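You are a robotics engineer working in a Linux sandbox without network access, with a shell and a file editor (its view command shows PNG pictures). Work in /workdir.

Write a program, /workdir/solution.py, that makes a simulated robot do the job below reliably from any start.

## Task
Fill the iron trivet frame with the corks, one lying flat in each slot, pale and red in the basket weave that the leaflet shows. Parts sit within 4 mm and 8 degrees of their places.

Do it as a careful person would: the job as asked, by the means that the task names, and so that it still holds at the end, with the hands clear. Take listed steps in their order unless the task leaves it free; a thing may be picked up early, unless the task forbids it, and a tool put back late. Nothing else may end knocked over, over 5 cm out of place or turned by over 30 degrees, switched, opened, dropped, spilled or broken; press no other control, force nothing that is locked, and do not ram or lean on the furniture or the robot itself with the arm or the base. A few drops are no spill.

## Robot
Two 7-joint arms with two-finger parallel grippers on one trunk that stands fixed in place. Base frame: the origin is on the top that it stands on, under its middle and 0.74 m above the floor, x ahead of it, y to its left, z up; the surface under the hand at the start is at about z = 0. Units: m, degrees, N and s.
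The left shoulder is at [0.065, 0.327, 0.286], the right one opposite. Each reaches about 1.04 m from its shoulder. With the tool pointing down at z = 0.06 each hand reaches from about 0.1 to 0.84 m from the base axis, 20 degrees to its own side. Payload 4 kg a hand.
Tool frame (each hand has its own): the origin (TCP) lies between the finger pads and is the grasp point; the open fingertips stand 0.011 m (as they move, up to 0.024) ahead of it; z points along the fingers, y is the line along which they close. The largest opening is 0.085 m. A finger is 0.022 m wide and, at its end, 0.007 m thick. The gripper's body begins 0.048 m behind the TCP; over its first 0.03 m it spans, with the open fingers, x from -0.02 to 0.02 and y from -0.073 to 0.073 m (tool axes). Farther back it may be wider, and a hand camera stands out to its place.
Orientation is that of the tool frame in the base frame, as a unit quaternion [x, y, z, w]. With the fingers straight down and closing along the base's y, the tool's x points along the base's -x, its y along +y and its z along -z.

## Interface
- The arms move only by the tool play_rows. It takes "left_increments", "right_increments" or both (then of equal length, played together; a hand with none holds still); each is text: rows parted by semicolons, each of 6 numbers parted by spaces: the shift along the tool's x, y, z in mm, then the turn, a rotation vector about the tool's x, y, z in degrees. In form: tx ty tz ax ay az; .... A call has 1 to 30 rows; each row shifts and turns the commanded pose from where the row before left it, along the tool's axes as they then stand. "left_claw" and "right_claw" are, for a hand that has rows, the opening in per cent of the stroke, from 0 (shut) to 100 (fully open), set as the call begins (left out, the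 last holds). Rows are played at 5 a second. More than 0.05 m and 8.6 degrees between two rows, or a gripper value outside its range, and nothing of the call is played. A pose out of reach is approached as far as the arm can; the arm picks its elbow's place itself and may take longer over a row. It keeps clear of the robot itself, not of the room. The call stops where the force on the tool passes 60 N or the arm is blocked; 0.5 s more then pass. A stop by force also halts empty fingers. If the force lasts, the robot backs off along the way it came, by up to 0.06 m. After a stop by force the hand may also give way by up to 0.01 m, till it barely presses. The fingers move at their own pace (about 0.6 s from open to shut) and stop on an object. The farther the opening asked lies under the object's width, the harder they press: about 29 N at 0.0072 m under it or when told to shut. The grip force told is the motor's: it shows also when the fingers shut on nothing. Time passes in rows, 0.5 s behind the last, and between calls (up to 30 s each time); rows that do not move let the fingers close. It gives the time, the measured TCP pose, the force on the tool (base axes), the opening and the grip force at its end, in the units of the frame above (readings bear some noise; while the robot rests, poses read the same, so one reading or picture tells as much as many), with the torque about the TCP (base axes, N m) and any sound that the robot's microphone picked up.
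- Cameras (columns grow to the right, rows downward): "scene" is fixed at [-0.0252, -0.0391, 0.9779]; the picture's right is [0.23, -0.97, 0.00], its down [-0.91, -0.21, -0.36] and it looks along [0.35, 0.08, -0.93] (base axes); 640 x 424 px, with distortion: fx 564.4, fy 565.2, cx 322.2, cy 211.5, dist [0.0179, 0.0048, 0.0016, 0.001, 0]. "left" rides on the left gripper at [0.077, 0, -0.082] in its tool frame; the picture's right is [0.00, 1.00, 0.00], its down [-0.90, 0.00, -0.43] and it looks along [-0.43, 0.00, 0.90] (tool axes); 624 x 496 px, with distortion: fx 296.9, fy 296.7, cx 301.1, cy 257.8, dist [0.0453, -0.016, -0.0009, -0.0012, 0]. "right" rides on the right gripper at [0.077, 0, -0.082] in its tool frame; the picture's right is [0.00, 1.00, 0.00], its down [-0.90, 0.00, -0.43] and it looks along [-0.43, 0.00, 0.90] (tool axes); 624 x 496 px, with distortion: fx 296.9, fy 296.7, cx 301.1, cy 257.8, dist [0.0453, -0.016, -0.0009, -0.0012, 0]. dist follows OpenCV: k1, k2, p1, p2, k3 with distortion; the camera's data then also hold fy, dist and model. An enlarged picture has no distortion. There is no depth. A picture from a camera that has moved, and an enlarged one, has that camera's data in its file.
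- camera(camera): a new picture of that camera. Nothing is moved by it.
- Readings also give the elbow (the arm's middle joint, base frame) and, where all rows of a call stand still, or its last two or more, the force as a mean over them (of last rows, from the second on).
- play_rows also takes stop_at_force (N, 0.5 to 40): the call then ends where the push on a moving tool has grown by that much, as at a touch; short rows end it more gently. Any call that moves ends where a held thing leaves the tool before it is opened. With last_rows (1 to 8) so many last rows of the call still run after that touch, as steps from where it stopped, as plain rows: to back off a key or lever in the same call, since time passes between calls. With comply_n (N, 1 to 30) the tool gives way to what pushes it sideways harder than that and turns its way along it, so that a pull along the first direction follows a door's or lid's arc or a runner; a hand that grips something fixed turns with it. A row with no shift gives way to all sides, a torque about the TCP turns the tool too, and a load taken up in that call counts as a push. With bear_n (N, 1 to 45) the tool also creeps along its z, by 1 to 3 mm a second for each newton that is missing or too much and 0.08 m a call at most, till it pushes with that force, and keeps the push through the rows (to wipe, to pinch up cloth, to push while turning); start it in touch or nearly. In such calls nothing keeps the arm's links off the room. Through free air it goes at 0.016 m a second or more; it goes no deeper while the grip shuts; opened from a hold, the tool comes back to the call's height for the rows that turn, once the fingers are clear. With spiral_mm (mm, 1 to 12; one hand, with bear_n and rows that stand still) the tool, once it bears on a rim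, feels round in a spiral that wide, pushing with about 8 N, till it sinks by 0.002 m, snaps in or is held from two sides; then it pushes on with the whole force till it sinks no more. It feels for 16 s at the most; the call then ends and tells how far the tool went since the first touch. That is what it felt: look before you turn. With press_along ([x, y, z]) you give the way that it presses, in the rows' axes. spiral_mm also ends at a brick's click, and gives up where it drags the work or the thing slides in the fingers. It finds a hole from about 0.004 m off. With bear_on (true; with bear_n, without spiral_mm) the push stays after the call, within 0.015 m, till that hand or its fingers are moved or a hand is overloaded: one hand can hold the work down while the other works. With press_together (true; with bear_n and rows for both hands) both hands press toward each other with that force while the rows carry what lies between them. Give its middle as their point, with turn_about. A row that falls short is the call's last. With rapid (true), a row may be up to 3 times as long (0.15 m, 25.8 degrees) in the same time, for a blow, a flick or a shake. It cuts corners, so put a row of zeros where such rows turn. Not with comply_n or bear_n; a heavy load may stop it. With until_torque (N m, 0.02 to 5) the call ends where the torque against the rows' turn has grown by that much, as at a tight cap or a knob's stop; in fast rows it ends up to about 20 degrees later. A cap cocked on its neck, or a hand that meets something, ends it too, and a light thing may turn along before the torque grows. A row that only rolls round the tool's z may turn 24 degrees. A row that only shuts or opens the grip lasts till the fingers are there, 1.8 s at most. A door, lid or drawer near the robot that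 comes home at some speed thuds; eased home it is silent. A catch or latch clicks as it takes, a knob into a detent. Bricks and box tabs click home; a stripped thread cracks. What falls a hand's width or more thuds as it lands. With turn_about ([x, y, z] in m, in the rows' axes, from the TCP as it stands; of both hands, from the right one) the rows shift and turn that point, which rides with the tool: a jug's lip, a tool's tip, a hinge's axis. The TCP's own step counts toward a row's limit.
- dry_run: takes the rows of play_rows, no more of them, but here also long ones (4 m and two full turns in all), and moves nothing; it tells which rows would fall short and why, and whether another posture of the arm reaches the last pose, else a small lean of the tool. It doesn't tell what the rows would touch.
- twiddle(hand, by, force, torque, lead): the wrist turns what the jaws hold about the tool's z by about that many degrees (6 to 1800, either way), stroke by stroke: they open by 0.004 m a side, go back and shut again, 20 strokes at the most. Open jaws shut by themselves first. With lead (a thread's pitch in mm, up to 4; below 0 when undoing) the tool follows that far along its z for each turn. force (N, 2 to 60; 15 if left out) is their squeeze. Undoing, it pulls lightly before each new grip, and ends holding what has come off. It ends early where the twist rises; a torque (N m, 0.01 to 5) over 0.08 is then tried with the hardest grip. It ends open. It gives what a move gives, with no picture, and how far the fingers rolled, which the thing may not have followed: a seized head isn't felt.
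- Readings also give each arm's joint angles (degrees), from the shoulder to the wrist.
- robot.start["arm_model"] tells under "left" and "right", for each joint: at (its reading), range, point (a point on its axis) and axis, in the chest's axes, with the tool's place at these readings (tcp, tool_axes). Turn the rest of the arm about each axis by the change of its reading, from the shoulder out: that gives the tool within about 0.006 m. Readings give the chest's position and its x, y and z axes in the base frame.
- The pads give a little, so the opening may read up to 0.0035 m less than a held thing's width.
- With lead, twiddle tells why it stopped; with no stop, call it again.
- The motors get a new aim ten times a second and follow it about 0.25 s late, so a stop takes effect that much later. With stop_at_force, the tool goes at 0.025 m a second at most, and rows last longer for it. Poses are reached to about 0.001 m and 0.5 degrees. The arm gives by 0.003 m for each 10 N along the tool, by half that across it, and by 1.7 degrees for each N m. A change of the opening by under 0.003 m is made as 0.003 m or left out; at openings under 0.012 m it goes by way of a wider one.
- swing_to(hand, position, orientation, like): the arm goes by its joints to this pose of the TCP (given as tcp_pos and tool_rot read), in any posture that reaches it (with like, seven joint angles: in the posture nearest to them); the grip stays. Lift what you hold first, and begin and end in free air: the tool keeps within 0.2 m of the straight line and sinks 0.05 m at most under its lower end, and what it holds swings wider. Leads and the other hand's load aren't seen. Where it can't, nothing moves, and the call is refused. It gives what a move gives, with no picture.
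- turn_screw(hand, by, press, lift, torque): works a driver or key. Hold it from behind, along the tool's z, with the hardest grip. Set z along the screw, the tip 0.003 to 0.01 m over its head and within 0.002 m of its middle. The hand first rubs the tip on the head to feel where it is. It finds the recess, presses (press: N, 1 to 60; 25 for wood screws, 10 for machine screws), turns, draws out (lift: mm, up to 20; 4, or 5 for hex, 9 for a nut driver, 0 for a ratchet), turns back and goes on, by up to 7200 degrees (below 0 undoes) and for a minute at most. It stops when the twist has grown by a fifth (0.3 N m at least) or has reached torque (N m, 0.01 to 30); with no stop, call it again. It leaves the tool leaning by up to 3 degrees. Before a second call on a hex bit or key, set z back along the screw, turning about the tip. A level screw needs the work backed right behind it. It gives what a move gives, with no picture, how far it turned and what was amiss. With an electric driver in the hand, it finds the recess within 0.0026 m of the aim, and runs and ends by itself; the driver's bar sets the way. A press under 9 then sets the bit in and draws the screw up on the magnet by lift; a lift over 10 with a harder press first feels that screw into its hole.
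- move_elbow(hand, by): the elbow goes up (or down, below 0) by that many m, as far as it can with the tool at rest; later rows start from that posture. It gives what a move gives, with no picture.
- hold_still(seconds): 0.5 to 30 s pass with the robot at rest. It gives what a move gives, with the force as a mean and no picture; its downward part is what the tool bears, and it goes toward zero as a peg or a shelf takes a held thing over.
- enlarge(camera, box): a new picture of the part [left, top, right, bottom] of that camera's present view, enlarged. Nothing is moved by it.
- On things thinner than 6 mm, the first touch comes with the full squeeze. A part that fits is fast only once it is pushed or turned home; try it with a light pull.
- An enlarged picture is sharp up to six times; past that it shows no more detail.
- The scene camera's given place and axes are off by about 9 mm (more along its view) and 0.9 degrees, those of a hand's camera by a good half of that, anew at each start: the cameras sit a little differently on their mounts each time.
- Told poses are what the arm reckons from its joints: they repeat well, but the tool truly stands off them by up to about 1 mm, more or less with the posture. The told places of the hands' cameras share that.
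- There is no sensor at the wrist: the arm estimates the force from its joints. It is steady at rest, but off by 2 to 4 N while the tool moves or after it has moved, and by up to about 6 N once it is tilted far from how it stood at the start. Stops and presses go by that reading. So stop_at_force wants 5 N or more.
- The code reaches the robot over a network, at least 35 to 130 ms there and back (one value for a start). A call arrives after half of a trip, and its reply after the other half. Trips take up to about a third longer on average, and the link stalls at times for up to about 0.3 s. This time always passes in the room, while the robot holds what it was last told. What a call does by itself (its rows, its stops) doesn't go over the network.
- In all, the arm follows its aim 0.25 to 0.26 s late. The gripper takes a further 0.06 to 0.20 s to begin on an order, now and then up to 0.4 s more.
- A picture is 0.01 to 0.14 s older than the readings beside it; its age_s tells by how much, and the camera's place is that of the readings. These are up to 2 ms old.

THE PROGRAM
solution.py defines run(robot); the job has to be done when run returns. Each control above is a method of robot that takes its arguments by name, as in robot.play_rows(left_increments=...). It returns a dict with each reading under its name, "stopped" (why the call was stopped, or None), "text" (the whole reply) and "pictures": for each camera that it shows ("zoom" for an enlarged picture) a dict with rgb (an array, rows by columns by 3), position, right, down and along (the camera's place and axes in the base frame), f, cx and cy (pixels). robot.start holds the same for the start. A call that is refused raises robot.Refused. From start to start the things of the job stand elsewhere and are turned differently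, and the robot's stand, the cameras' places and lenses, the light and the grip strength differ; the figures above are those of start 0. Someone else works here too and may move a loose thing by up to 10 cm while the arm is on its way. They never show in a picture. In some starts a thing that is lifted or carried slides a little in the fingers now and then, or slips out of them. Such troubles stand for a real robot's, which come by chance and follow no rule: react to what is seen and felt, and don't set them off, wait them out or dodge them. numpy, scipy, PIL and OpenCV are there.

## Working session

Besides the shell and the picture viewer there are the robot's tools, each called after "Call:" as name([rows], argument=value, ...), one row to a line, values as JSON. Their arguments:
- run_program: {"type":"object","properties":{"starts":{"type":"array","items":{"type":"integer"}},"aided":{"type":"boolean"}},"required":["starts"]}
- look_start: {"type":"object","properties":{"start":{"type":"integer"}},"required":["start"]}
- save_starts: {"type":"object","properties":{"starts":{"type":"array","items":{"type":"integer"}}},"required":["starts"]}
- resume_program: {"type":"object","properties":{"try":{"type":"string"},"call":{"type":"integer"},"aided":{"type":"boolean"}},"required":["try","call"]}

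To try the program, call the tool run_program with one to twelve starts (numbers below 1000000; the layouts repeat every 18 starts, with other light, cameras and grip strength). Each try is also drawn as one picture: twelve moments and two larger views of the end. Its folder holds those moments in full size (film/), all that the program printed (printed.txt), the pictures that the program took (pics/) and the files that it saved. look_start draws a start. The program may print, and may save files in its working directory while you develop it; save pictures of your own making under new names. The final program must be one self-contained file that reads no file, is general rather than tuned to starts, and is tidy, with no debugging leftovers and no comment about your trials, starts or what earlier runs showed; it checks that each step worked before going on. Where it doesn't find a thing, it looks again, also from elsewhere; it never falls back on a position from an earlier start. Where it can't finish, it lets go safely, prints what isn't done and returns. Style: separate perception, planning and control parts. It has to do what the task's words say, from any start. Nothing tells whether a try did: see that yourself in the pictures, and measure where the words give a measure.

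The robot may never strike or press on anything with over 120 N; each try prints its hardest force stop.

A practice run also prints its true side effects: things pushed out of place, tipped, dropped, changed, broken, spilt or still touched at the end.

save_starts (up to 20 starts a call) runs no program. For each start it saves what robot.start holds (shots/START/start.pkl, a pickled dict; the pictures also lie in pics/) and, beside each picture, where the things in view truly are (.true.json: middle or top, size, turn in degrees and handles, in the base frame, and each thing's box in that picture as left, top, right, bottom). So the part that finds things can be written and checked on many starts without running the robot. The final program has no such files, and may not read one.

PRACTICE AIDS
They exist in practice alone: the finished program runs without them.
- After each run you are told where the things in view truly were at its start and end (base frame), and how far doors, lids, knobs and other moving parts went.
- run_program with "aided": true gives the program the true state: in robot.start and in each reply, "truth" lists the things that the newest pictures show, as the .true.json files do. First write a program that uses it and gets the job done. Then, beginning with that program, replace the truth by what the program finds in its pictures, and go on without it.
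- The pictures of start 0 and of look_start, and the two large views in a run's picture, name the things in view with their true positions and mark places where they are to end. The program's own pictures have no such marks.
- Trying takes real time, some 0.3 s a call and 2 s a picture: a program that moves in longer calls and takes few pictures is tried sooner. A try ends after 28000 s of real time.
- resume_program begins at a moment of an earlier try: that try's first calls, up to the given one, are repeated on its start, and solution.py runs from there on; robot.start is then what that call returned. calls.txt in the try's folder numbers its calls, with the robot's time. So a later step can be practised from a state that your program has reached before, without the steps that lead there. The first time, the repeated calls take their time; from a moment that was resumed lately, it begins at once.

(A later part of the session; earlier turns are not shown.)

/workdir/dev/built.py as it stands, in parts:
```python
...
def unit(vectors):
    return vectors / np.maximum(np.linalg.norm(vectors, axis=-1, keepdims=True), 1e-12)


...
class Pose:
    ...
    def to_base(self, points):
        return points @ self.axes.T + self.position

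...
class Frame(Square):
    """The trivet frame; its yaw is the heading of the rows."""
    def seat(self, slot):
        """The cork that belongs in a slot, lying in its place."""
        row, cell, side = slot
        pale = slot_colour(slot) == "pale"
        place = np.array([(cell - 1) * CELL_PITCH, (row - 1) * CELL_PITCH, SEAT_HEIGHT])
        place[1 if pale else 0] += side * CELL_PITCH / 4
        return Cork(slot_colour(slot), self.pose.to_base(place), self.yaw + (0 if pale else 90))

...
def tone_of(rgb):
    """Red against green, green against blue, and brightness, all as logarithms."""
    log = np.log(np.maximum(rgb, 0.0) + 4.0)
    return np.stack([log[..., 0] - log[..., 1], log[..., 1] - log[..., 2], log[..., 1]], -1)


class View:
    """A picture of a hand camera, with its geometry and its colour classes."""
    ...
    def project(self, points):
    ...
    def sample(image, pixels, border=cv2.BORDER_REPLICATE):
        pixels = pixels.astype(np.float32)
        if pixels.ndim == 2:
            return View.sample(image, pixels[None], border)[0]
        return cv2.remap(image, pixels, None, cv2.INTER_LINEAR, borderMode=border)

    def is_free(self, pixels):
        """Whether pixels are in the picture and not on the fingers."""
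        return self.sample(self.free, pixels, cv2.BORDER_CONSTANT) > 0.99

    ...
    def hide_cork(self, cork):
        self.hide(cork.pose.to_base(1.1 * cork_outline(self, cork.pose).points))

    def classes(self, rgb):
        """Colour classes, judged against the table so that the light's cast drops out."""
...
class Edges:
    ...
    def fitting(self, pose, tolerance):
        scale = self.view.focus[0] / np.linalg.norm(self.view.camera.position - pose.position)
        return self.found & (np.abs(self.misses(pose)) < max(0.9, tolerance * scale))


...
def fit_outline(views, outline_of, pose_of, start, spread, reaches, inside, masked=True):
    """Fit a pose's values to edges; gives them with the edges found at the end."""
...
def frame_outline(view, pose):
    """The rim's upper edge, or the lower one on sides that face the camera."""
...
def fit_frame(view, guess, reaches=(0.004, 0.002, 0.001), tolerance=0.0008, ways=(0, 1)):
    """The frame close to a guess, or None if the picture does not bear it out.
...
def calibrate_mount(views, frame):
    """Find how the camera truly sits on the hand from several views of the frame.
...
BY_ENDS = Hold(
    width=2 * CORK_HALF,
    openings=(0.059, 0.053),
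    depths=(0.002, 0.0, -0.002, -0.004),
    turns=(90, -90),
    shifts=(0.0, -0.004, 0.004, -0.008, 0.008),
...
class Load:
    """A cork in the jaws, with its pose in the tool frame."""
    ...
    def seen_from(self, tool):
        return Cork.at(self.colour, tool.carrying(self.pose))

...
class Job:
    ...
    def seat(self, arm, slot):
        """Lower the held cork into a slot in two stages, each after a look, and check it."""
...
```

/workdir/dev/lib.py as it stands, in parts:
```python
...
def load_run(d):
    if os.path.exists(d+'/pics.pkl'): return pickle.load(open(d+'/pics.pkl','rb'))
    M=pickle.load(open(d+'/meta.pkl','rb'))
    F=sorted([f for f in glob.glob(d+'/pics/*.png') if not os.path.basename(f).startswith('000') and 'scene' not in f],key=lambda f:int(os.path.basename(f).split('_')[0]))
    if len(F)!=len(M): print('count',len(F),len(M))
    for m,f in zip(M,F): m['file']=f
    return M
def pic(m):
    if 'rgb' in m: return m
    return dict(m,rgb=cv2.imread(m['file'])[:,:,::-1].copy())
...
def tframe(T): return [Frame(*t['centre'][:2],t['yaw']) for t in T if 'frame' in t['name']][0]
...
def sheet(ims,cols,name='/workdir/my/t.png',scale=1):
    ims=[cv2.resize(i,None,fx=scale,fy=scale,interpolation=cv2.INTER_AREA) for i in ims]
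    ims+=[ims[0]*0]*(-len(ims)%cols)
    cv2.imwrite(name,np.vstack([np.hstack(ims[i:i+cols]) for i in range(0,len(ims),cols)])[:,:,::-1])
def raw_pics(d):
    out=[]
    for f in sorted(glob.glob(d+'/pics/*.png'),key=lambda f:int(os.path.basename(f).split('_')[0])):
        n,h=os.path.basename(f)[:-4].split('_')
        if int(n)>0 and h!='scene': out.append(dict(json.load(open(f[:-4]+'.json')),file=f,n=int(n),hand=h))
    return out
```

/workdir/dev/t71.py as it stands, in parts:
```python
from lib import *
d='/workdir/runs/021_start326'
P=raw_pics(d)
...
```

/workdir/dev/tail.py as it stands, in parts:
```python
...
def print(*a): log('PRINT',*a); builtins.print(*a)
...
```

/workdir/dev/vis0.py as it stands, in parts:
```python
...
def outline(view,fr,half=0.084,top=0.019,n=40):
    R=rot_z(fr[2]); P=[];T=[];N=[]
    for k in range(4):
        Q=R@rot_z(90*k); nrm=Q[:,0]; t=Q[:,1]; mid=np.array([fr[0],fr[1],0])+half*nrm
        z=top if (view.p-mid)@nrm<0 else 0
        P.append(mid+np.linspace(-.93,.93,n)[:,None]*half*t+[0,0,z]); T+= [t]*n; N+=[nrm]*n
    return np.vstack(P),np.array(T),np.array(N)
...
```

View /workdir/my/t.png

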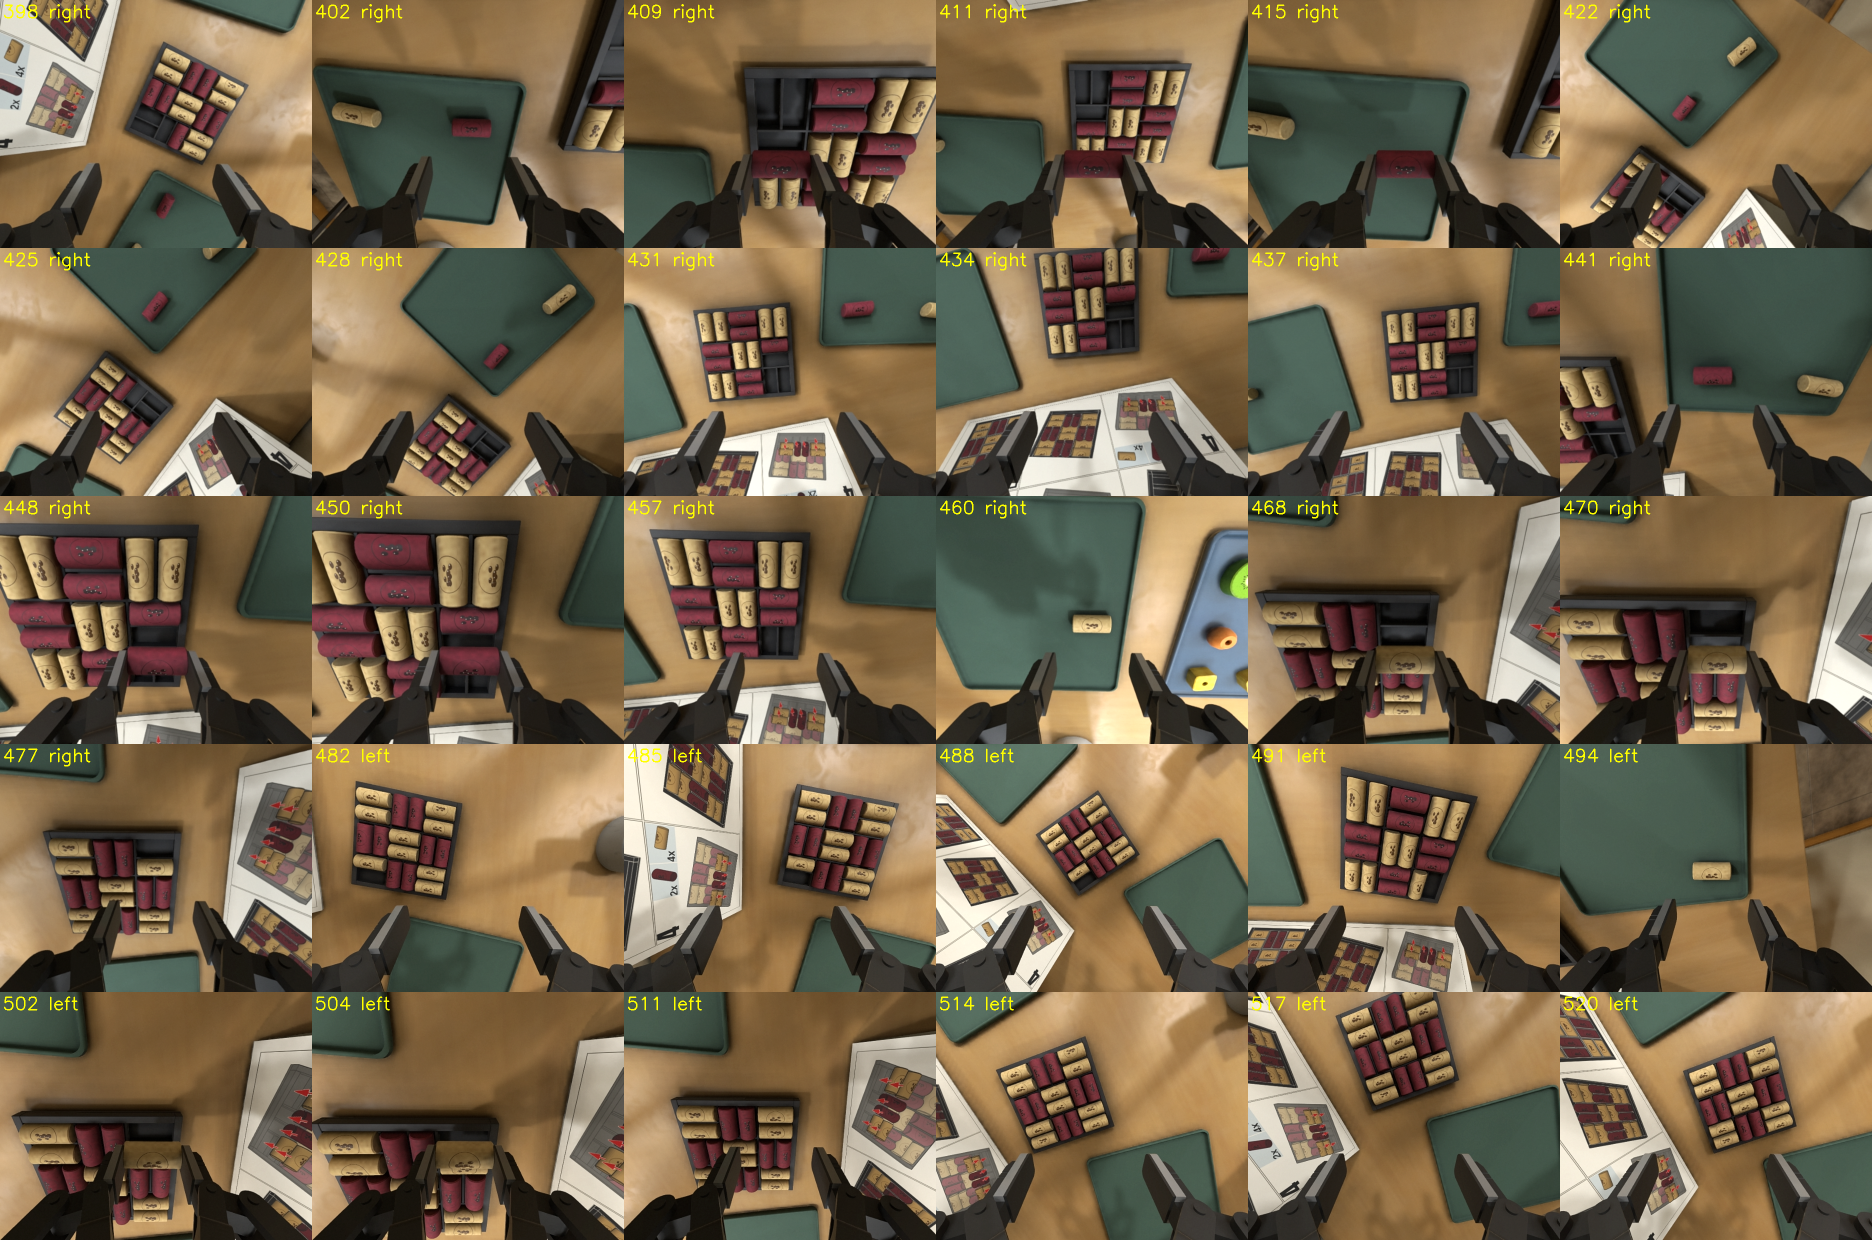

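```bash
cd /workdir; sed -n 308,545p solution.py; sed -n 1548,1560p solution.py; cat runs/021_start326/pics/411_right.json; cat dev/t61.py
```

```text
WORK_AREA = ((0.02, 0.68), (-0.62, 1.12))
CAMERA_AXES = turn("y", -CAMERA_TILT) @ turn("z", 90)  # in the tool frame


def tone_of(rgb):
    """Red against green, green against blue, and brightness, all as logarithms."""
    log = np.log(np.maximum(rgb, 0.0) + 4.0)
    return np.stack([log[..., 0] - log[..., 1], log[..., 1] - log[..., 2], log[..., 1]], -1)


class View:
    """A picture of a hand camera, with its geometry and its colour classes."""

    def __init__(self, picture, opening, mount=None, table_tone=None):
        self.rgb = np.asarray(picture["rgb"], np.float32)
        self.focus = np.array([picture["f"], picture.get("fy", picture["f"])])
        self.middle = np.array([picture["cx"], picture["cy"]])
        self.distortion = np.asarray(picture.get("dist", np.zeros(5)), float)
        u, _, vt = np.linalg.svd(np.c_[picture["right"], picture["down"], picture["along"]])
        self.told = Pose(np.asarray(picture["position"], float), u @ vt)
        tool_axes = self.told.axes @ CAMERA_AXES.T
        self.tool = Pose(self.told.position - tool_axes @ CAMERA_PLACE, tool_axes)
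        self.set_mount(np.zeros(6) if mount is None else mount)
        self.smooth = cv2.GaussianBlur(self.rgb, (0, 0), 0.9)
        self.free = np.pad(np.ones(np.subtract(self.rgb.shape[:2], 4), np.float32), 2)
        self._hide_gripper(opening, 0.004 if mount is None else 0.0012)
        self.table_tone = self._table_tone() if table_tone is None else table_tone

    def set_mount(self, mount):
        """Correct the told camera pose by a shift and a rotation vector in its own axes."""
        twist = Rotation.from_rotvec(mount[3:], degrees=True).as_matrix()
        self.camera = Pose(self.told.to_base(mount[:3]), self.told.axes @ twist)

    def project(self, points):
        local = self.camera.to_local(points)
        depth = np.maximum(local[..., 2], 1e-3)
        x, y = np.clip(local[..., 0] / depth, -3, 3), np.clip(local[..., 1] / depth, -3, 3)
        r2 = np.minimum(x * x + y * y, 2.5)
        k1, k2, p1, p2, k3 = self.distortion
        gain = 1 + r2 * (k1 + r2 * (k2 + r2 * k3))
        u = x * gain + 2 * p1 * x * y + p2 * (r2 + 2 * x * x)
        v = y * gain + 2 * p2 * x * y + p1 * (r2 + 2 * y * y)
        return np.stack([u, v], -1) * self.focus + self.middle

    @staticmethod
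    def sample(image, pixels, border=cv2.BORDER_REPLICATE):
        pixels = pixels.astype(np.float32)
        if pixels.ndim == 2:
            return View.sample(image, pixels[None], border)[0]
        return cv2.remap(image, pixels, None, cv2.INTER_LINEAR, borderMode=border)

    def is_free(self, pixels):
        """Whether pixels are in the picture and not on the fingers."""
        return self.sample(self.free, pixels, cv2.BORDER_CONSTANT) > 0.99

    def shows(self, points):
        return self.is_free(self.project(points))

    def hide(self, *point_sets):
        """Take the hull of each set of points out of what the view is said to show."""
        for points in point_sets:
            hull = cv2.convexHull(self.project(points).round().astype(np.int32))
            cv2.fillConvexPoly(self.free, hull, 0)

    def hide_cork(self, cork):
        self.hide(cork.pose.to_base(1.1 * cork_outline(self, cork.pose).points))

    def classes(self, rgb):
        """Colour classes, judged against the table so that the light's cast drops out."""
        redness, yellowness, light = np.moveaxis(tone_of(rgb) - self.table_tone, -1, 0)
        neutral = (redness > -0.35) & (redness < -0.08)
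        return {
            "red": (redness > 0.15) & (yellowness < -0.22),
            "pale": (redness > -0.2) & (redness < 0.2) & (yellowness > -0.22) & (light > -1.8),
            "wood": (np.abs(redness) < 0.2) & (yellowness > -0.12),
            "tray": (redness < -0.35) & (yellowness > -0.5) & (yellowness < -0.1),
            "iron": neutral & (yellowness < -0.26) & (light < -0.45),
            "paper": neutral & (yellowness < -0.2) & (light > -0.1),
        }

    def leaves(self, inside, before, after):
        """Whether steps from one colour to another lead off a cork, or off the iron."""
        if inside != "iron":
            return self.classes(before)[inside]
        inner, outer = tone_of(before) - self.table_tone, tone_of(after) - self.table_tone
        grey = (inner[..., 0] > -0.35) & (inner[..., 0] < 0.0) & (inner[..., 1] < -0.12)
        wooden = (np.abs(outer[..., 0]) < 0.17) & (outer[..., 1] > -0.3)
        step = outer - inner
        return grey & wooden & (step[..., 1] > 0.12) & (step[..., 2] > -0.1)

    def classes_at(self, points):
        return self.classes(self.sample(self.smooth, self.project(points)))

    def _hide_gripper(self, opening, margin):
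        inner, tip = opening / 2 - margin, fingertip_reach(opening)
        outer = opening / 2 + PAD_THICKNESS + margin
        pad, link = 0.011 + margin, 0.0175 + margin
        fingers = np.r_[
            box_points((-pad, pad), (inner, outer), (tip, tip - 0.04)),
            box_points((-pad, pad), (outer + 0.006,), (tip - 0.028, tip - 0.04)),
        ]
        links = np.r_[
            box_points((-link, link), (inner, outer + 0.01), (tip - 0.044,)),
            box_points((-link, link), (0.012, 0.073 + margin), (-0.07,)),
            box_points((-link, link), (outer + 0.026,), (tip - 0.058,)),
        ]
        palm = box_points((-0.02, 0.02 + margin), (0.0, 0.04), (-0.048, -0.08))
        for part in (fingers, links, palm):
            self.hide(self.tool.to_base(part), self.tool.to_base(part * (1, -1, 1)))

    def _table_tone(self):
        points = box_points(np.arange(0.05, 0.5, 0.005), np.arange(-0.35, 0.5, 0.005), [0.0])
        tone = tone_of(self.sample(self.smooth, self.project(points)))
        wood = self.shows(points) & (tone[:, 0] > 0.15) & (tone[:, 0] < 0.5) & (tone[:, 1] > 0.3)
        return np.median(tone[wood] if wood.any() else tone, axis=0)


class TopView:
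    """A view redrawn on a level grid: rows run along x and columns along y."""

    def __init__(self, view, height, cell, area=WORK_AREA):
        self.cell = cell
        xs, ys = (np.arange(low, high, cell) for low, high in area)
        self.points = np.stack(np.broadcast_arrays(xs[:, None], ys[None], height), -1)
        pixels_per_cell = view.focus[0] * cell / (view.camera.position[2] - height)
        image = cv2.GaussianBlur(view.rgb, (0, 0), max(0.6, 0.45 * pixels_per_cell))
        self.rgb = view.sample(image, view.project(self.points))
        self.seen = view.shows(self.points)
        self.classes = {name: mask & self.seen for name, mask in view.classes(self.rgb).items()}


def area_around(centre, half):
    return (centre[0] - half, centre[0] + half), (centre[1] - half, centre[1] + half)


def is_in_sight(cork, views, area):
    """Whether a search of an area in some views would have come upon a cork."""
    corners = cork.pose.to_base(box_points((-0.03, 0.03), (-0.018, 0.018), [0.0]))
    low, high = np.transpose(area)
    within = ((low < corners[:, :2]) & (corners[:, :2] < high)).all()
    steep = all(unit(view.camera.position - cork.centre)[2] > 0.68 for view in views)
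    return within and steep and all(view.shows(corners).all() for view in views)


# ---- fitting outlines to edges -------------------------------------------------------


@dataclass
class Outline:
    """Points on a thing's outline in its own frame, with their directions and sides."""

    points: np.ndarray
    tangents: np.ndarray
    outward: np.ndarray
    sides: np.ndarray


@dataclass
class Edges:
    """The edges that one view shows along an outline."""

    view: View
    outline: Outline
    pixels: np.ndarray
    normals: np.ndarray
    visible: np.ndarray
    found: np.ndarray

    def misses(self, pose):
        drawn = self.view.project(pose.to_base(self.outline.points))
        return ((drawn - self.pixels) * self.normals).sum(axis=1)

    def fitting(self, pose, tolerance):
        scale = self.view.focus[0] / np.linalg.norm(self.view.camera.position - pose.position)
        return self.found & (np.abs(self.misses(pose)) < max(0.9, tolerance * scale))


def trace_edges(view, outline, pose, reach, inside, masked=True):
    """Look across an outline, up to reach away, for steps out of the colour class inside."""
    points = pose.to_base(outline.points)
    drawn = view.project(points)
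    tangents = unit(view.project(points + 1e-3 * outline.tangents @ pose.axes.T) - drawn)
    normals = np.c_[tangents[:, 1], -tangents[:, 0]]
    outward = view.project(points + 1e-3 * outline.outward @ pose.axes.T) - drawn
    normals *= np.where((outward * normals).sum(axis=1) < 0, -1, 1)[:, None]

    span = max(1.5, reach * view.focus[0] / np.linalg.norm(view.camera.position - pose.position))
    rim = 6
    steps = np.arange(-round(2 * span) - rim, round(2 * span) + rim + 1) * 0.5
    lines = drawn[:, None] + steps[None, :, None] * normals[:, None]
    profile = sum(view.sample(view.rgb, lines + k * tangents[:, None]) for k in (-1, 0, 1)) / 3
    slope = gaussian_filter1d(profile, 1.5, axis=1, order=1)
    level = gaussian_filter1d(profile, 1.5, axis=1)
    before, after = level[:, : -2 * rim], level[:, 2 * rim :]
    contrast = np.linalg.norm(after - before, axis=2) / ((after + before).mean(axis=2) / 2 + 12)
    steepness = np.linalg.norm(slope, axis=2)
    left, here, right = (steepness[:, rim + k : len(steps) - rim + k] for k in (-1, 0, 1))
    usable = (here >= left) & (here >= right) & (contrast > 0.12)
    usable &= view.leaves(inside, before, after)
    nearness = np.exp(-0.5 * (steps[rim:-rim] / span) ** 2)
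    merit = usable * np.sqrt(here * contrast) * nearness

    best = (np.arange(len(drawn)), merit.argmax(axis=1))
    bend = np.minimum(left[best] - 2 * here[best] + right[best], -1e-6)
    offset = steps[rim:-rim][best[1]] + 0.25 * np.clip((left[best] - right[best]) / bend, -1, 1)
    pixels = drawn + offset[:, None] * normals
    visible = view.is_free(drawn) & view.is_free(pixels) if masked else np.ones(len(points), bool)
    return Edges(view, outline, pixels, normals, visible, visible & (merit[best] > 0))


def settle(misses, values, prior, spread, scale):
    """Robust least squares on misses in pixels, with a loose pull toward the prior."""
    for _ in range(4):
        now = misses(values)
        slopes = np.array([misses(values + 0.01 * d) - now for d in np.diag(spread)]).T * 100
        weighted = slopes.T / (1 + (now / scale) ** 2)
        pull = (values - prior) / spread
        step = np.linalg.solve(weighted @ slopes + np.eye(len(values)), weighted @ now + pull)
        values = values - step * spread
    return values


def fit_outline(views, outline_of, pose_of, start, spread, reaches, inside, masked=True):
    """Fit a pose's values to edges; gives them with the edges found at the end."""
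    values, edges = start, []
    for reach in reaches:
        pose = pose_of(values)
        edges = [trace_edges(v, outline_of(v, pose), pose, reach, inside, masked) for v in views]

        def misses(tried):
            tried_pose = pose_of(tried)
            return np.concatenate([e.misses(tried_pose)[e.found] for e in edges])

        values = settle(misses, values, start, np.asarray(spread), max(0.5, 400 * reach))
    return values, edges


# ---- the frame -----------------------------------------------------------------------
        )
        self._check_arrival(pose)

    def look(self):
        picture = self.robot.camera(camera=self.hand)["pictures"][self.hand]
        return View(picture, self.reading("width"), self.mount, self.table_tone)

    def look_from(self, pose):
        if pose is not self.aim:
            self.travel(pose)
        self.set_opening(STROKE)
        return self.look()

{"position": [0.4862, 0.0415, 0.2483], "right": [-0.1738, -0.9848, -0.0003], "down": [-0.889, 0.1568, 0.4302], "along": [-0.4236, 0.0751, -0.9027], "f": 296.9, "cx": 301.1, "cy": 257.8, "fy": 296.7, "dist": [0.0453, -0.016, -0.0009, -0.0012, 0], "model": "radial", "age_s": 0.033}from lib import *
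from multiprocessing import Pool
runs=sorted(glob.glob('/workdir/runs/01[78]*')+glob.glob('/workdir/runs/012*'))
def one(d):
    M=load_run(d); out=[]; fin=[]
    for i,m in enumerate(M):
        if m['mount'] is None: continue
        close='settle<' in m['tag'] or m['tag'].startswith('seat<') or 'check_seat' in m['tag']
        if close and m['load'] is None:
            v=View(pic(m),m['width'],m['mount'],m['tone']); f=refined(v,Frame(*m['frame']))
            tip=v.tool.position; ax=v.tool.axes[:,2]; p=tip-0.07*UP+ax*0.03
            s=min(SLOTS,key=lambda s:np.linalg.norm((f.seat(s).centre-p)[:2]))
            out.append((1,colour_share(v,f.seat(s)),is_seated([v],f,s),i))
            k=SLOTS.index(s)
            if k<17 and k%2==0 and SLOTS[k+1] not in m['filled'] and v.shows(facing_side(v,f.seat(SLOTS[k+1]))).all(): out.append((0,colour_share(v,f.seat(SLOTS[k+1])),0,i))
    ms=M[-3:]
    if len(ms[0]['filled'])==18:
        vs=[View(pic(m),m['width'],m['mount'],m['tone']) for m in ms]; f=Frame(*ms[-1]['frame'])
        fin=[np.median([colour_share(v,f.seat(s)) for v in vs]) for s in SLOTS]
    return np.array(out),fin
with Pool(2) as p: R=p.map(one,runs)
A=np.concatenate([r[0] for r in R if len(r[0])]); a,b=A[A[:,0]==1],A[A[:,0]==0]
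print(len(a),np.sort(a[:,1])[:10],'strict fails',(a[:,2]==0).sum()); print(len(b),np.sort(b[:,1])[-10:]); print(np.sort(np.concatenate([r[1] for r in R]))[:8])
for d,r in zip(runs,R):
    if len(r[0]): print(*[(d[-12:],x) for x in r[0] if (x[0]==1)!=(x[1]>0.6)],end='')
```

```bash
cd /workdir/dev; cat > t72.py <<'E'
from lib import *
d='/workdir/runs/021_start326'
P={q['n']:q for q in raw_pics(d)}
T=Frame(0.388,0.005,-10)
vs=[View(pic(P[n]),0.085) for n in (26,29,33,36)]
mount,F=calibrate_mount(vs,T); tone=np.mean([v.table_tone for v in vs],0)
print(mount,F,tone)
ims=[]
for n in (370,372,376,409,411,448):
    v=View(pic(P[n]),0.043,mount,tone)
    start=np.array([F.x,F.y,F.yaw])
    for reaches in ((0.004,0.002,0.001),(0.006,0.003,0.001)):
        values,(e,)=fit_outline([v],frame_outline,lambda x:Frame(*x).pose,start,(0.003,0.003,1.0),reaches,'iron')
        pose=Frame(*values).pose; fit=e.fitting(pose,0.0008)
        print(n,(values-start)*[1000,1000,1],'fit',np.bincount(e.outline.sides[fit],minlength=4),'found',np.bincount(e.outline.sides[e.found],minlength=4),'vis',np.bincount(e.outline.sides[e.visible],minlength=4))
    im=np.clip(v.rgb*1.4,0,255).astype(np.uint8).copy()
    dr=v.project(F.pose.to_base(e.outline.points))
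    for u,vi,fi in zip(dr,e.visible,fit):
        if vi: cv2.circle(im,tuple(int(k) for k in np.round(u*16)),12,(0,255,0) if fi else (255,0,0),-1,cv2.LINE_AA,4)
    cv2.putText(im,str(n),(5,35),0,1.2,(255,255,0),2); ims.append(im)
sheet(ims,3)
E
python3 t72.py
```

```text
[-0.   -0.    0.    0.14 -0.2  -0.38] Frame(x=np.float64(0.3881200004171569), y=np.float64(0.005290859726454956), yaw=np.float64(-9.923892948406397)) [0.23 0.42 4.65]
370 [-0.42 -0.31 -0.11] fit [ 4 12  6 13] found [ 4 13  6 13] vis [72 39 32 57]
370 [-0.45 -0.27 -0.07] fit [ 3 13  6 11] found [ 3 14  6 11] vis [72 40 32 58]
372 [ 0.04 -0.52 -0.08] fit [ 2  1  3 57] found [ 2  6  3 57] vis [72 72 50 72]
372 [ 0.04 -0.52 -0.08] fit [ 2  1  3 57] found [ 2  6  3 57] vis [72 72 50 72]
376 [-0.37  0.07 -0.07] fit [ 0  0 16  0] found [ 0  0 16  0] vis [ 0 63 24  0]
376 [-0.37  0.07 -0.07] fit [ 0  0 16  0] found [ 0  0 16  0] vis [ 0 63 24  0]
409 [-0.2  -0.23 -0.05] fit [ 3 17  6 11] found [ 3 17  6 11] vis [72 41 31 57]
409 [-0.19 -0.24 -0.05] fit [ 3 17  6 11] found [ 3 17  6 11] vis [72 41 31 57]
411 [ 0.07 -0.06 -0.06] fit [ 2  0  3 57] found [ 2  1  3 57] vis [72 72 50 72]
411 [ 0.07 -0.06 -0.06] fit [ 2  0  3 57] found [ 2  3  3 57] vis [72 72 50 72]
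448 [ 0.01 -0.32  0.03] fit [29 47 64 34] found [29 50 64 34] vis [39 51 64 52]
448 [ 0.01 -0.32  0.03] fit [29 49 64 34] found [29 50 64 34] vis [39 51 64 52]
```

View /workdir/my/t.png

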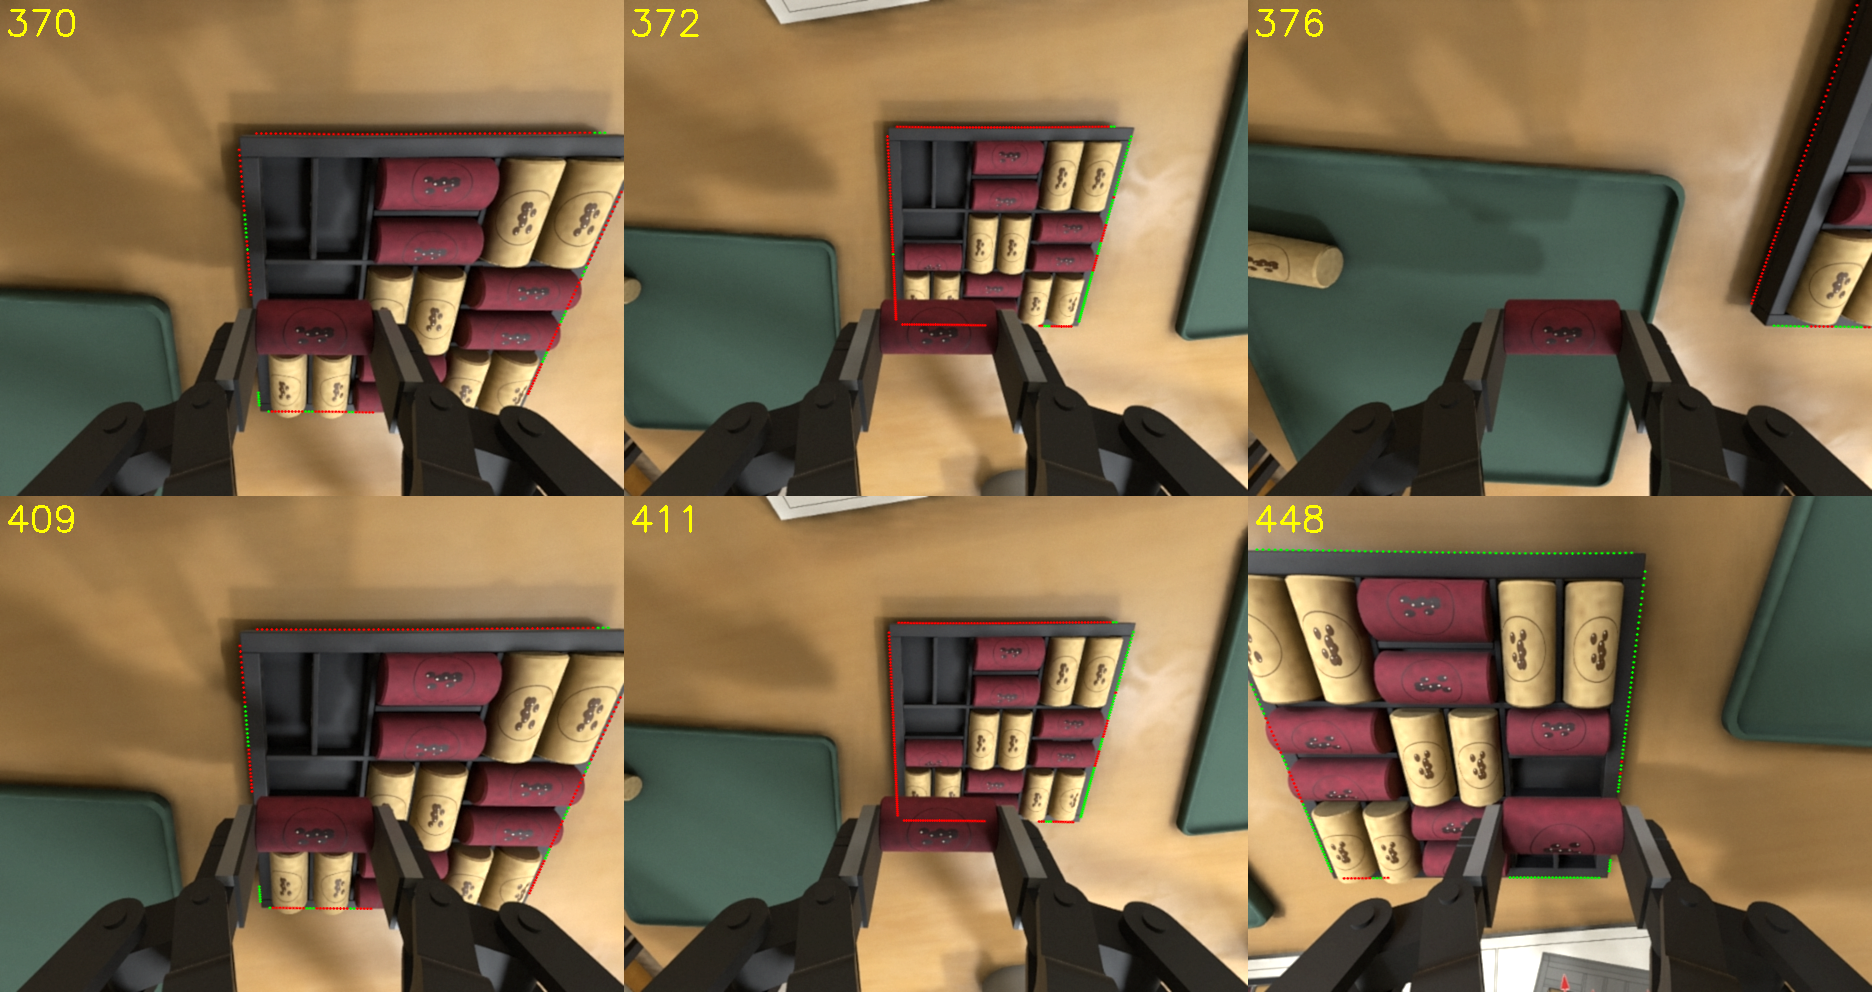

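```bash
cd /workdir/dev; cat > t73.py <<'E'
from lib import *
d='/workdir/runs/021_start326'
P={q['n']:q for q in raw_pics(d)}
T=Frame(0.388,0.005,-10)
vs=[View(pic(P[n]),0.085) for n in (26,29,33,36)]
mount,F=calibrate_mount(vs,T); tone=np.mean([v.table_tone for v in vs],0)
for n in (409,411):
    v=View(pic(P[n]),0.043,mount,tone)
    o=frame_outline(v,F.pose); pts=F.pose.to_base(o.points); dr=v.project(pts)
    nr=unit(v.project(pts+1e-3*o.outward@F.pose.axes.T)-dr)
    for side in (0,1,3):
        m=(o.sides==side)&v.is_free(dr)
        a=v.sample(v.smooth,dr[m]-3*nr[m]); b=v.sample(v.smooth,dr[m]+3*nr[m])
        print(n,side,'rgb in',np.median(a,0),'out',np.median(b,0),'tone in',np.median(tone_of(a)-tone,0),'out',np.median(tone_of(b)-tone,0),'contrast',np.median(np.linalg.norm(a-b,axis=1)/((a+b).mean(1)/2+12)))
E
python3 t73.py; nproc; ls -d ../runs/*/ | wc -l; cat make.py; grep -n "step\[" ../src/*.py; cat t50.py | head -40
```

```text
409 0 rgb in [49.97 47.28 43.12] out [41.87 31.84 17.99] tone in [-0.17 -0.33 -0.71] out [ 0.01  0.06 -1.07] contrast 0.52990574
409 1 rgb in [36.37 34.51 32.79] out [44.36 33.13 17.94] tone in [-0.19 -0.39 -1.  ] out [ 0.04  0.11 -1.04] contrast 0.52674335
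409 3 rgb in [118.26  90.68  79.12] out [144.46 123.58  97.45] tone in [-0.13 -0.28 -0.1 ] out [-0.07 -0.2   0.2 ] contrast 0.19318269
411 0 rgb in [54.46 53.96 53.43] out [46.5  36.05 21.81] tone in [-0.22 -0.41 -0.59] out [-0.    0.01 -0.96] contrast 0.61842245
411 1 rgb in [49.13 45.97 46.36] out [45.95 33.39 19.84] tone in [-0.22 -0.43 -0.74] out [ 0.04  0.07 -1.03] contrast 0.61710125
411 3 rgb in [77.78 75.89 76.78] out [146.45 125.39  98.59] tone in [-0.22 -0.43 -0.27] out [-0.08 -0.21  0.21] contrast 0.7602781
2
93
import glob,sys
src=''.join(open(f).read() for f in sorted(glob.glob('/workdir/src/p*.py')))
for t in sys.argv[1:]: src+='\n\n'+open(f'/workdir/dev/{t}.py').read()
open('/workdir/solution.py','w').write(src)
print(len(src.splitlines()),'lines')
../src/p1_perception.py:93:        return grey & wooden & (step[..., 1] > 0.12) & (step[..., 2] > -0.1)
from lib import *
M=load_run('/workdir/runs/017_start214'); ims=[]
for i in (23,24,33,34):
    m=M[i]; v=View(pic(m),m['width'],m['mount'],m['tone']); f=Frame(*m['frame'])
    ld=Load(m['load'][0],BY_ENDS,Pose(*m['load'][1:]))
    for c in [ld.seen_from(v.tool)]+[f.seat(s) for s in m['filled']]: v.hide_cork(c)
    start=np.array([f.x,f.y,f.yaw])
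    values,(e,)=fit_outline([v],frame_outline,lambda v:Frame(*v).pose,start,(0.003,0.003,1.0),(0.004,0.002,0.001),'iron')
    p=Frame(*values).pose; ok=e.fitting(p,0.0008)
    print(i,m['tag'],values*[1e3,1e3,1],np.bincount(e.outline.sides[ok],minlength=4),np.bincount(e.outline.sides[e.visible],minlength=4),tframe(m['truth']))
    im=draw(v)
    for u,o,vi in zip(e.pixels,ok,e.visible):
        if vi: cv2.circle(im,tuple(int(k) for k in u),1,(0,255,0) if o else (255,0,0),-1)
    ims.append(im)
sheet(ims,2)
w=World(frame=Frame(.261,.107,96.5),trays=[Square(.281,.375,21),Square(.257,-.18,83)])
c=Cork('pale',np.array([.127,.291,.011]),28,0,1.0); w.loose=[c]
for hand in SIDE:
  for t in (90,-90):
    for lean in (0,20,30,45):
        p=hand_at(c,t,lean,(0,0,0.022)); print(hand,t,lean,clears_columns(p),posture(hand,p)[0],posture(hand,p.shifted(HOVER*UP))[0])
```

```bash
cd /workdir/dev; ls ../runs/*/meta.pkl ../runs/*/pics.pkl 2>/dev/null | wc -l; python3 - <<'E'
from lib import *
from collections import Counter
for d in sorted(glob.glob('/workdir/runs/*/meta.pkl')): print(d.split('/')[-2],end=' ')
M=load_run('/workdir/runs/018_start216' if os.path.exists('/workdir/runs/018_start216') else sorted(glob.glob('/workdir/runs/018*'))[0])
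print(); print(M[20].keys()); print(Counter(m['tag'] for m in M))
print(M[20]['frame'], M[20].get('truth') and tframe(M[20]['truth']))
E
cat tail.py | head -60; grep -n "'iron'\|\"iron\"" ../src/*.py
```

```text
63
006_start1 006_start12 006_start13 006_start14 006_start3 008_start0 008_start3 009_start0 009_start1 009_start2 009_start4 009_start5 009_start6 010_start10 010_start11 010_start12 010_start13 010_start14 010_start15 010_start7 010_start9 011_start16 011_start17 011_start3 011_start8 012_start200 012_start201 012_start202 012_start203 012_start204 012_start205 012_start206 012_start207 013_start16 015_start16 016_start208 016_start209 016_start210 016_start211 016_start212 016_start213 016_start214 016_start215 017_start208 017_start209 017_start210 017_start211 017_start212 017_start213 017_start214 017_start215 018_start216 018_start217 018_start218 018_start219 018_start220 018_start221 018_start222 018_start223 018_start224 018_start225 
dict_keys(['position', 'right', 'down', 'along', 'f', 'cx', 'cy', 'fy', 'dist', 'model', 'age_s', 'hand', 'width', 'mount', 'tone', 'truth', 'tag', 'clock', 'frame', 'filled', 'loose', 'load', 'file'])
Counter({'look_from<_stereo_views': 30, 'look_again<pick': 21, 'settle<g': 18, 'measure_load<bring_over': 15, 'measure_load<seat': 15, 'look_from<_overviews': 4, 'look_from<calibrate': 4, 'look_from<check_doubtful_slot': 3, 'look_from<survey': 1})
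(np.float64(0.282049113213426), np.float64(0.0453280635025588), np.float64(90.2240919505311)) Frame(x=0.283, y=0.046, yaw=90.0)
import builtins,pickle,time,traceback
np.set_printoptions(precision=1,suppress=True,linewidth=200)
LOG=open('log.txt','w'); META=[]; DEV={'T':None,'own':None,'clock':0,'tag':''}
def log(*a): builtins.print('%6.1f'%DEV['clock'],*a,file=LOG,flush=True)
def print(*a): log('PRINT',*a); builtins.print(*a)
def _tc(T): return [Cork('pale' if 'pale' in t['name'] else 'red',np.array(t['centre']),t['yaw']+90,t['tilt']-90) for t in T if 'cork' in t['name']]
def _tf(T): return [Frame(*t['centre'][:2],t['yaw']) for t in T if 'frame' in t['name']][0]
def _watch(T,tcp):
    if not T: return
    DEV['T']=T; K=DEV.setdefault('K',[]); f=_tf(T); first=len(META)<3
    for t in T:
        c=np.array(t['centre'])
        if any(n==t['name'] and np.linalg.norm(c-k)<0.004 for n,k in K): continue
        if 'cork' in t['name']:
            if np.linalg.norm(c-tcp)<0.035: continue
            if any(_tc([t])[0].is_near(f.seat(s),0.004,6) for s in SLOTS): continue
        K.append((t['name'],c))
        known=any(np.linalg.norm(c-k.centre)<0.02 for k in DEV['job'].world.loose)
        if not first and not ('cork' in t['name'] and known): log('MOVED',t['name'],t['centre'],t['yaw'],t['tilt'])
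def _look(self):
    r=self.robot.camera(camera=self.hand); p=r['pictures'][self.hand]; _watch(r.get('truth'),self.pose.position)
    m={k:v for k,v in p.items() if k!='rgb'}; w=self.world
    m.update(hand=self.hand,width=self.reading('width'),mount=self.mount,tone=self.table_tone,truth=r.get('truth'),tag='%s<%s'%tuple(f.name for f in traceback.extract_stack()[-2:-4:-1]),clock=DEV['clock'],frame=w.frame and (w.frame.x,w.frame.y,w.frame.yaw),filled=set(w.filled),loose=[(c.colour,c.centre,c.yaw,c.tilt) for c in w.loose],load=self.load and (self.load.colour,self.load.pose.position,self.load.pose.axes))
    META.append(m); pickle.dump(META,open('meta.pkl','wb')); log('   pic',len(META)-1,m['tag'])
    return View(p,self.reading('width'),self.mount,self.table_tone)
Arm.look=_look
_call0=Arm._call
def _call(self,control,**k):
    try: _call0(self,control,**k)
    finally:
        DEV['clock']=self.reply['clock']
        if self.reply.get('stopped'): log('STOP',self.reply['text'][:300].replace('\n',' '))
Arm._call=_call
def _wrap(cls,name,before=None,after=None):
    f=getattr(cls,name)
    def g(self,*a,**k):
        if before: before(self,*a,**k)
        r=f(self,*a,**k)
        if after: after(self,r,*a,**k)
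        return r
    setattr(cls,name,g)
def _desc(p): return 'pos %s yaw %.0f lean %.0f'%(np.round(p.position*1e3),wrap(heading(p.axes[:,1])-90),np.degrees(np.arcsin(p.axes[2,0])))
def _b_close(self,arm,g):
    DEV['own']=None
    if DEV['T']:
        d=[np.linalg.norm(np.array(t['centre'])-g.cork.centre) for t in DEV['T']]; i=int(np.argmin(d))
        if d[i]<0.02: DEV['own']=i
    log('PICK',arm.hand,g.cork.colour,np.round(g.cork.centre*1e3),'ends' if g.hold is BY_ENDS else 'SIDES',_desc(g.pose),'off',g.pose.to_local(g.cork.centre)*1e3,'cost %.1f sup %.2f'%(g.cost,g.cork.support),'err',DEV['own'] is not None and (g.cork.centre-DEV['T'][DEV['own']]['centre'])*1e3)
_wrap(Job,'close_on',_b_close)
_wrap(Job,'pick',lambda s,a,g: log(' target',a.hand,g.cork.colour,np.round(g.cork.centre*1e3),round(g.cork.yaw),round(g.cork.tilt),'sup %.2f cost %.1f'%(g.cork.support,g.cost)))
def _b_go(self):
    log('  letgo',_desc(self.aim),'inhand',self.load.pose.position*1e3,'z %.1f'%(self.load.seen_from(self.pose).centre[2]*1e3),'w',self.reading('width'),'F',self.reading('contact_force'))
_wrap(Arm,'let_go',_b_go)
def _a_seat(self,r,arm,slot):
    e=None
    if DEV['T']:
        s=_tf(DEV['T']).turned_toward(self.world.frame.yaw).seat(slot); c=min(_tc(DEV['T']),key=lambda c:c.gap_to(s)[0])
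        if c.gap_to(s)[0]<0.015: e=(s.pose.to_local(c.centre)*1e3,c.tilt)
    log('SEATED',slot,e)
_wrap(Job,'seat',None,_a_seat)
../src/p1_perception.py:81:            "iron": neutral & (yellowness < -0.26) & (light < -0.45),
../src/p1_perception.py:87:        if inside != "iron":
../src/p1_perception.py:266:        [view], frame_outline, lambda v: Frame(*v).pose, start, (0.003, 0.003, 1.0), reaches, "iron"
../src/p1_perception.py:304:        m.astype(np.float32) for m in (top.classes["iron"], top.classes["pale"], top.seen)
../src/p1_perception.py:347:        edges = [trace_edges(v, frame_outline(v, pose), pose, reach, "iron") for v in views]
../src/p1_perception.py:492:    return sum(around[name] for name in ("tray", "wood", "iron", "red")) > 0.55
../src/p1_perception.py:618:        top.classes[name].astype(np.float32) for name in ("paper", "wood", "iron", "tray")
```

```bash
cd /workdir/dev; cat > t74.py <<'E'
from lib import *
import built
from multiprocessing import Pool
cv2.setNumThreads(1)
def variant(dark):
    def leaves(self, inside, before, after):
        if inside != "iron":
            return self.classes(before)[inside]
        inner, outer = tone_of(before) - self.table_tone, tone_of(after) - self.table_tone
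        grey = (inner[..., 0] > -0.35) & (inner[..., 0] < 0.0) & (inner[..., 1] < -0.12)
        wooden = (np.abs(outer[..., 0]) < 0.17) & (outer[..., 1] > -0.3)
        step = outer - inner
        return grey & wooden & (step[..., 1] > 0.12) & ((step[..., 2] > -0.1)|(inner[...,2]<dark))
    return leaves
VAR=[-9,-0.45,-0.25]
runs=sorted(glob.glob('/workdir/runs/012*')+glob.glob('/workdir/runs/018*')+glob.glob('/workdir/runs/010*'))
def one(d):
    M=load_run(d); out=[]; rng=np.random.default_rng(0)
    for i,m in enumerate(M):
        if m.get('mount') is None or not m.get('frame'): continue
        tag=m['tag']
        if not ('measure_load<' in tag or 'stereo' in tag): continue
        f=Frame(*m['frame'])
        if m.get('truth'):
            try: t=tframe(m['truth'])
            except IndexError: continue
            if np.hypot(t.x-f.x,t.y-f.y)>0.003: continue
        v=View(pic(m),m['width'],m['mount'],m['tone'])
        if np.linalg.norm(v.tool.position[:2]-[f.x,f.y])>(0.11 if m['load'] else 0.25): continue
        if m['load']:
            ld=Load(m['load'][0],BY_ENDS,Pose(*m['load'][1:]))
            for c in [ld.seen_from(v.tool)]+[f.seat(s) for s in m['filled']]: v.hide_cork(c)
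        a=rng.uniform(0,6.28); r=rng.choice([0.01,0.02,0.05]); w=Frame(f.x+r*np.cos(a),f.y+r*np.sin(a),f.yaw+rng.normal()*3)
        row=[]
        for dark in VAR:
            built.View.leaves=variant(dark)
            start=np.array([f.x,f.y,f.yaw])
            values,(e,)=fit_outline([v],frame_outline,lambda x:Frame(*x).pose,start,(0.003,0.003,1.0),(0.004,0.002,0.001),'iron')
            n=e.fitting(Frame(*values).pose,0.0008).sum(); share=n/max(1,e.visible.sum())
            g=fit_frame(v,f,ways=()); b=fit_frame(v,w,(0.006,0.003,0.001))
            row.append([bool(m['load']),share,g is not None,np.hypot(g.x-f.x,g.y-f.y)*1e3 if g else np.nan,abs(g.yaw-f.yaw) if g else np.nan,b is not None and np.hypot(b.x-f.x,b.y-f.y)>0.002])
        out.append(row)
    return np.array(out,float)
if __name__=='__main__':
    with Pool(2) as p: R=p.map(one,runs,1)
    pickle.dump((runs,R),open('t74.pkl','wb'))
    A=np.concatenate([r for r in R if len(r)])
    for held in (1,0):
        B=A[A[:,0,0]==held]; print('held',held,len(B))
        for k,dark in enumerate(VAR):
            b=B[:,k]; print(dark,'share pct',np.percentile(b[:,1],[0.5,2,10,50]),'rejected',int((b[:,2]==0).sum()),'shift',np.nanpercentile(b[:,3],[50,90,99,100]),'yaw',np.nanpercentile(b[:,4],[50,99,100]),'false',int(b[:,5].sum()))
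E
time python3 t74.py
```

```text
held 1 898
-9 share pct [0.37 0.45 0.63 0.97] rejected 2 shift [0.41 1.37 2.6  4.87] yaw [0.05 0.39 0.91] false 10
-0.45 share pct [0.43 0.52 0.78 0.99] rejected 0 shift [0.41 1.35 3.04 4.54] yaw [0.05 0.45 0.95] false 35
-0.25 share pct [0.43 0.52 0.79 0.99] rejected 0 shift [0.41 1.37 3.04 4.54] yaw [0.05 0.48 1.19] false 37
held 0 412
-9 share pct [0.37 0.45 0.71 0.93] rejected 2 shift [0.38 1.5  4.32 4.91] yaw [0.04 0.28 0.36] false 21
-0.45 share pct [0.37 0.45 0.78 0.94] rejected 2 shift [0.4  1.5  4.47 4.91] yaw [0.04 0.29 0.36] false 28
-0.25 share pct [0.37 0.45 0.78 0.94] rejected 2 shift [0.4  1.5  4.47 4.91] yaw [0.04 0.29 0.36] false 28
real	1m23.196s
user	2m35.948s
sys	0m2.330s
```

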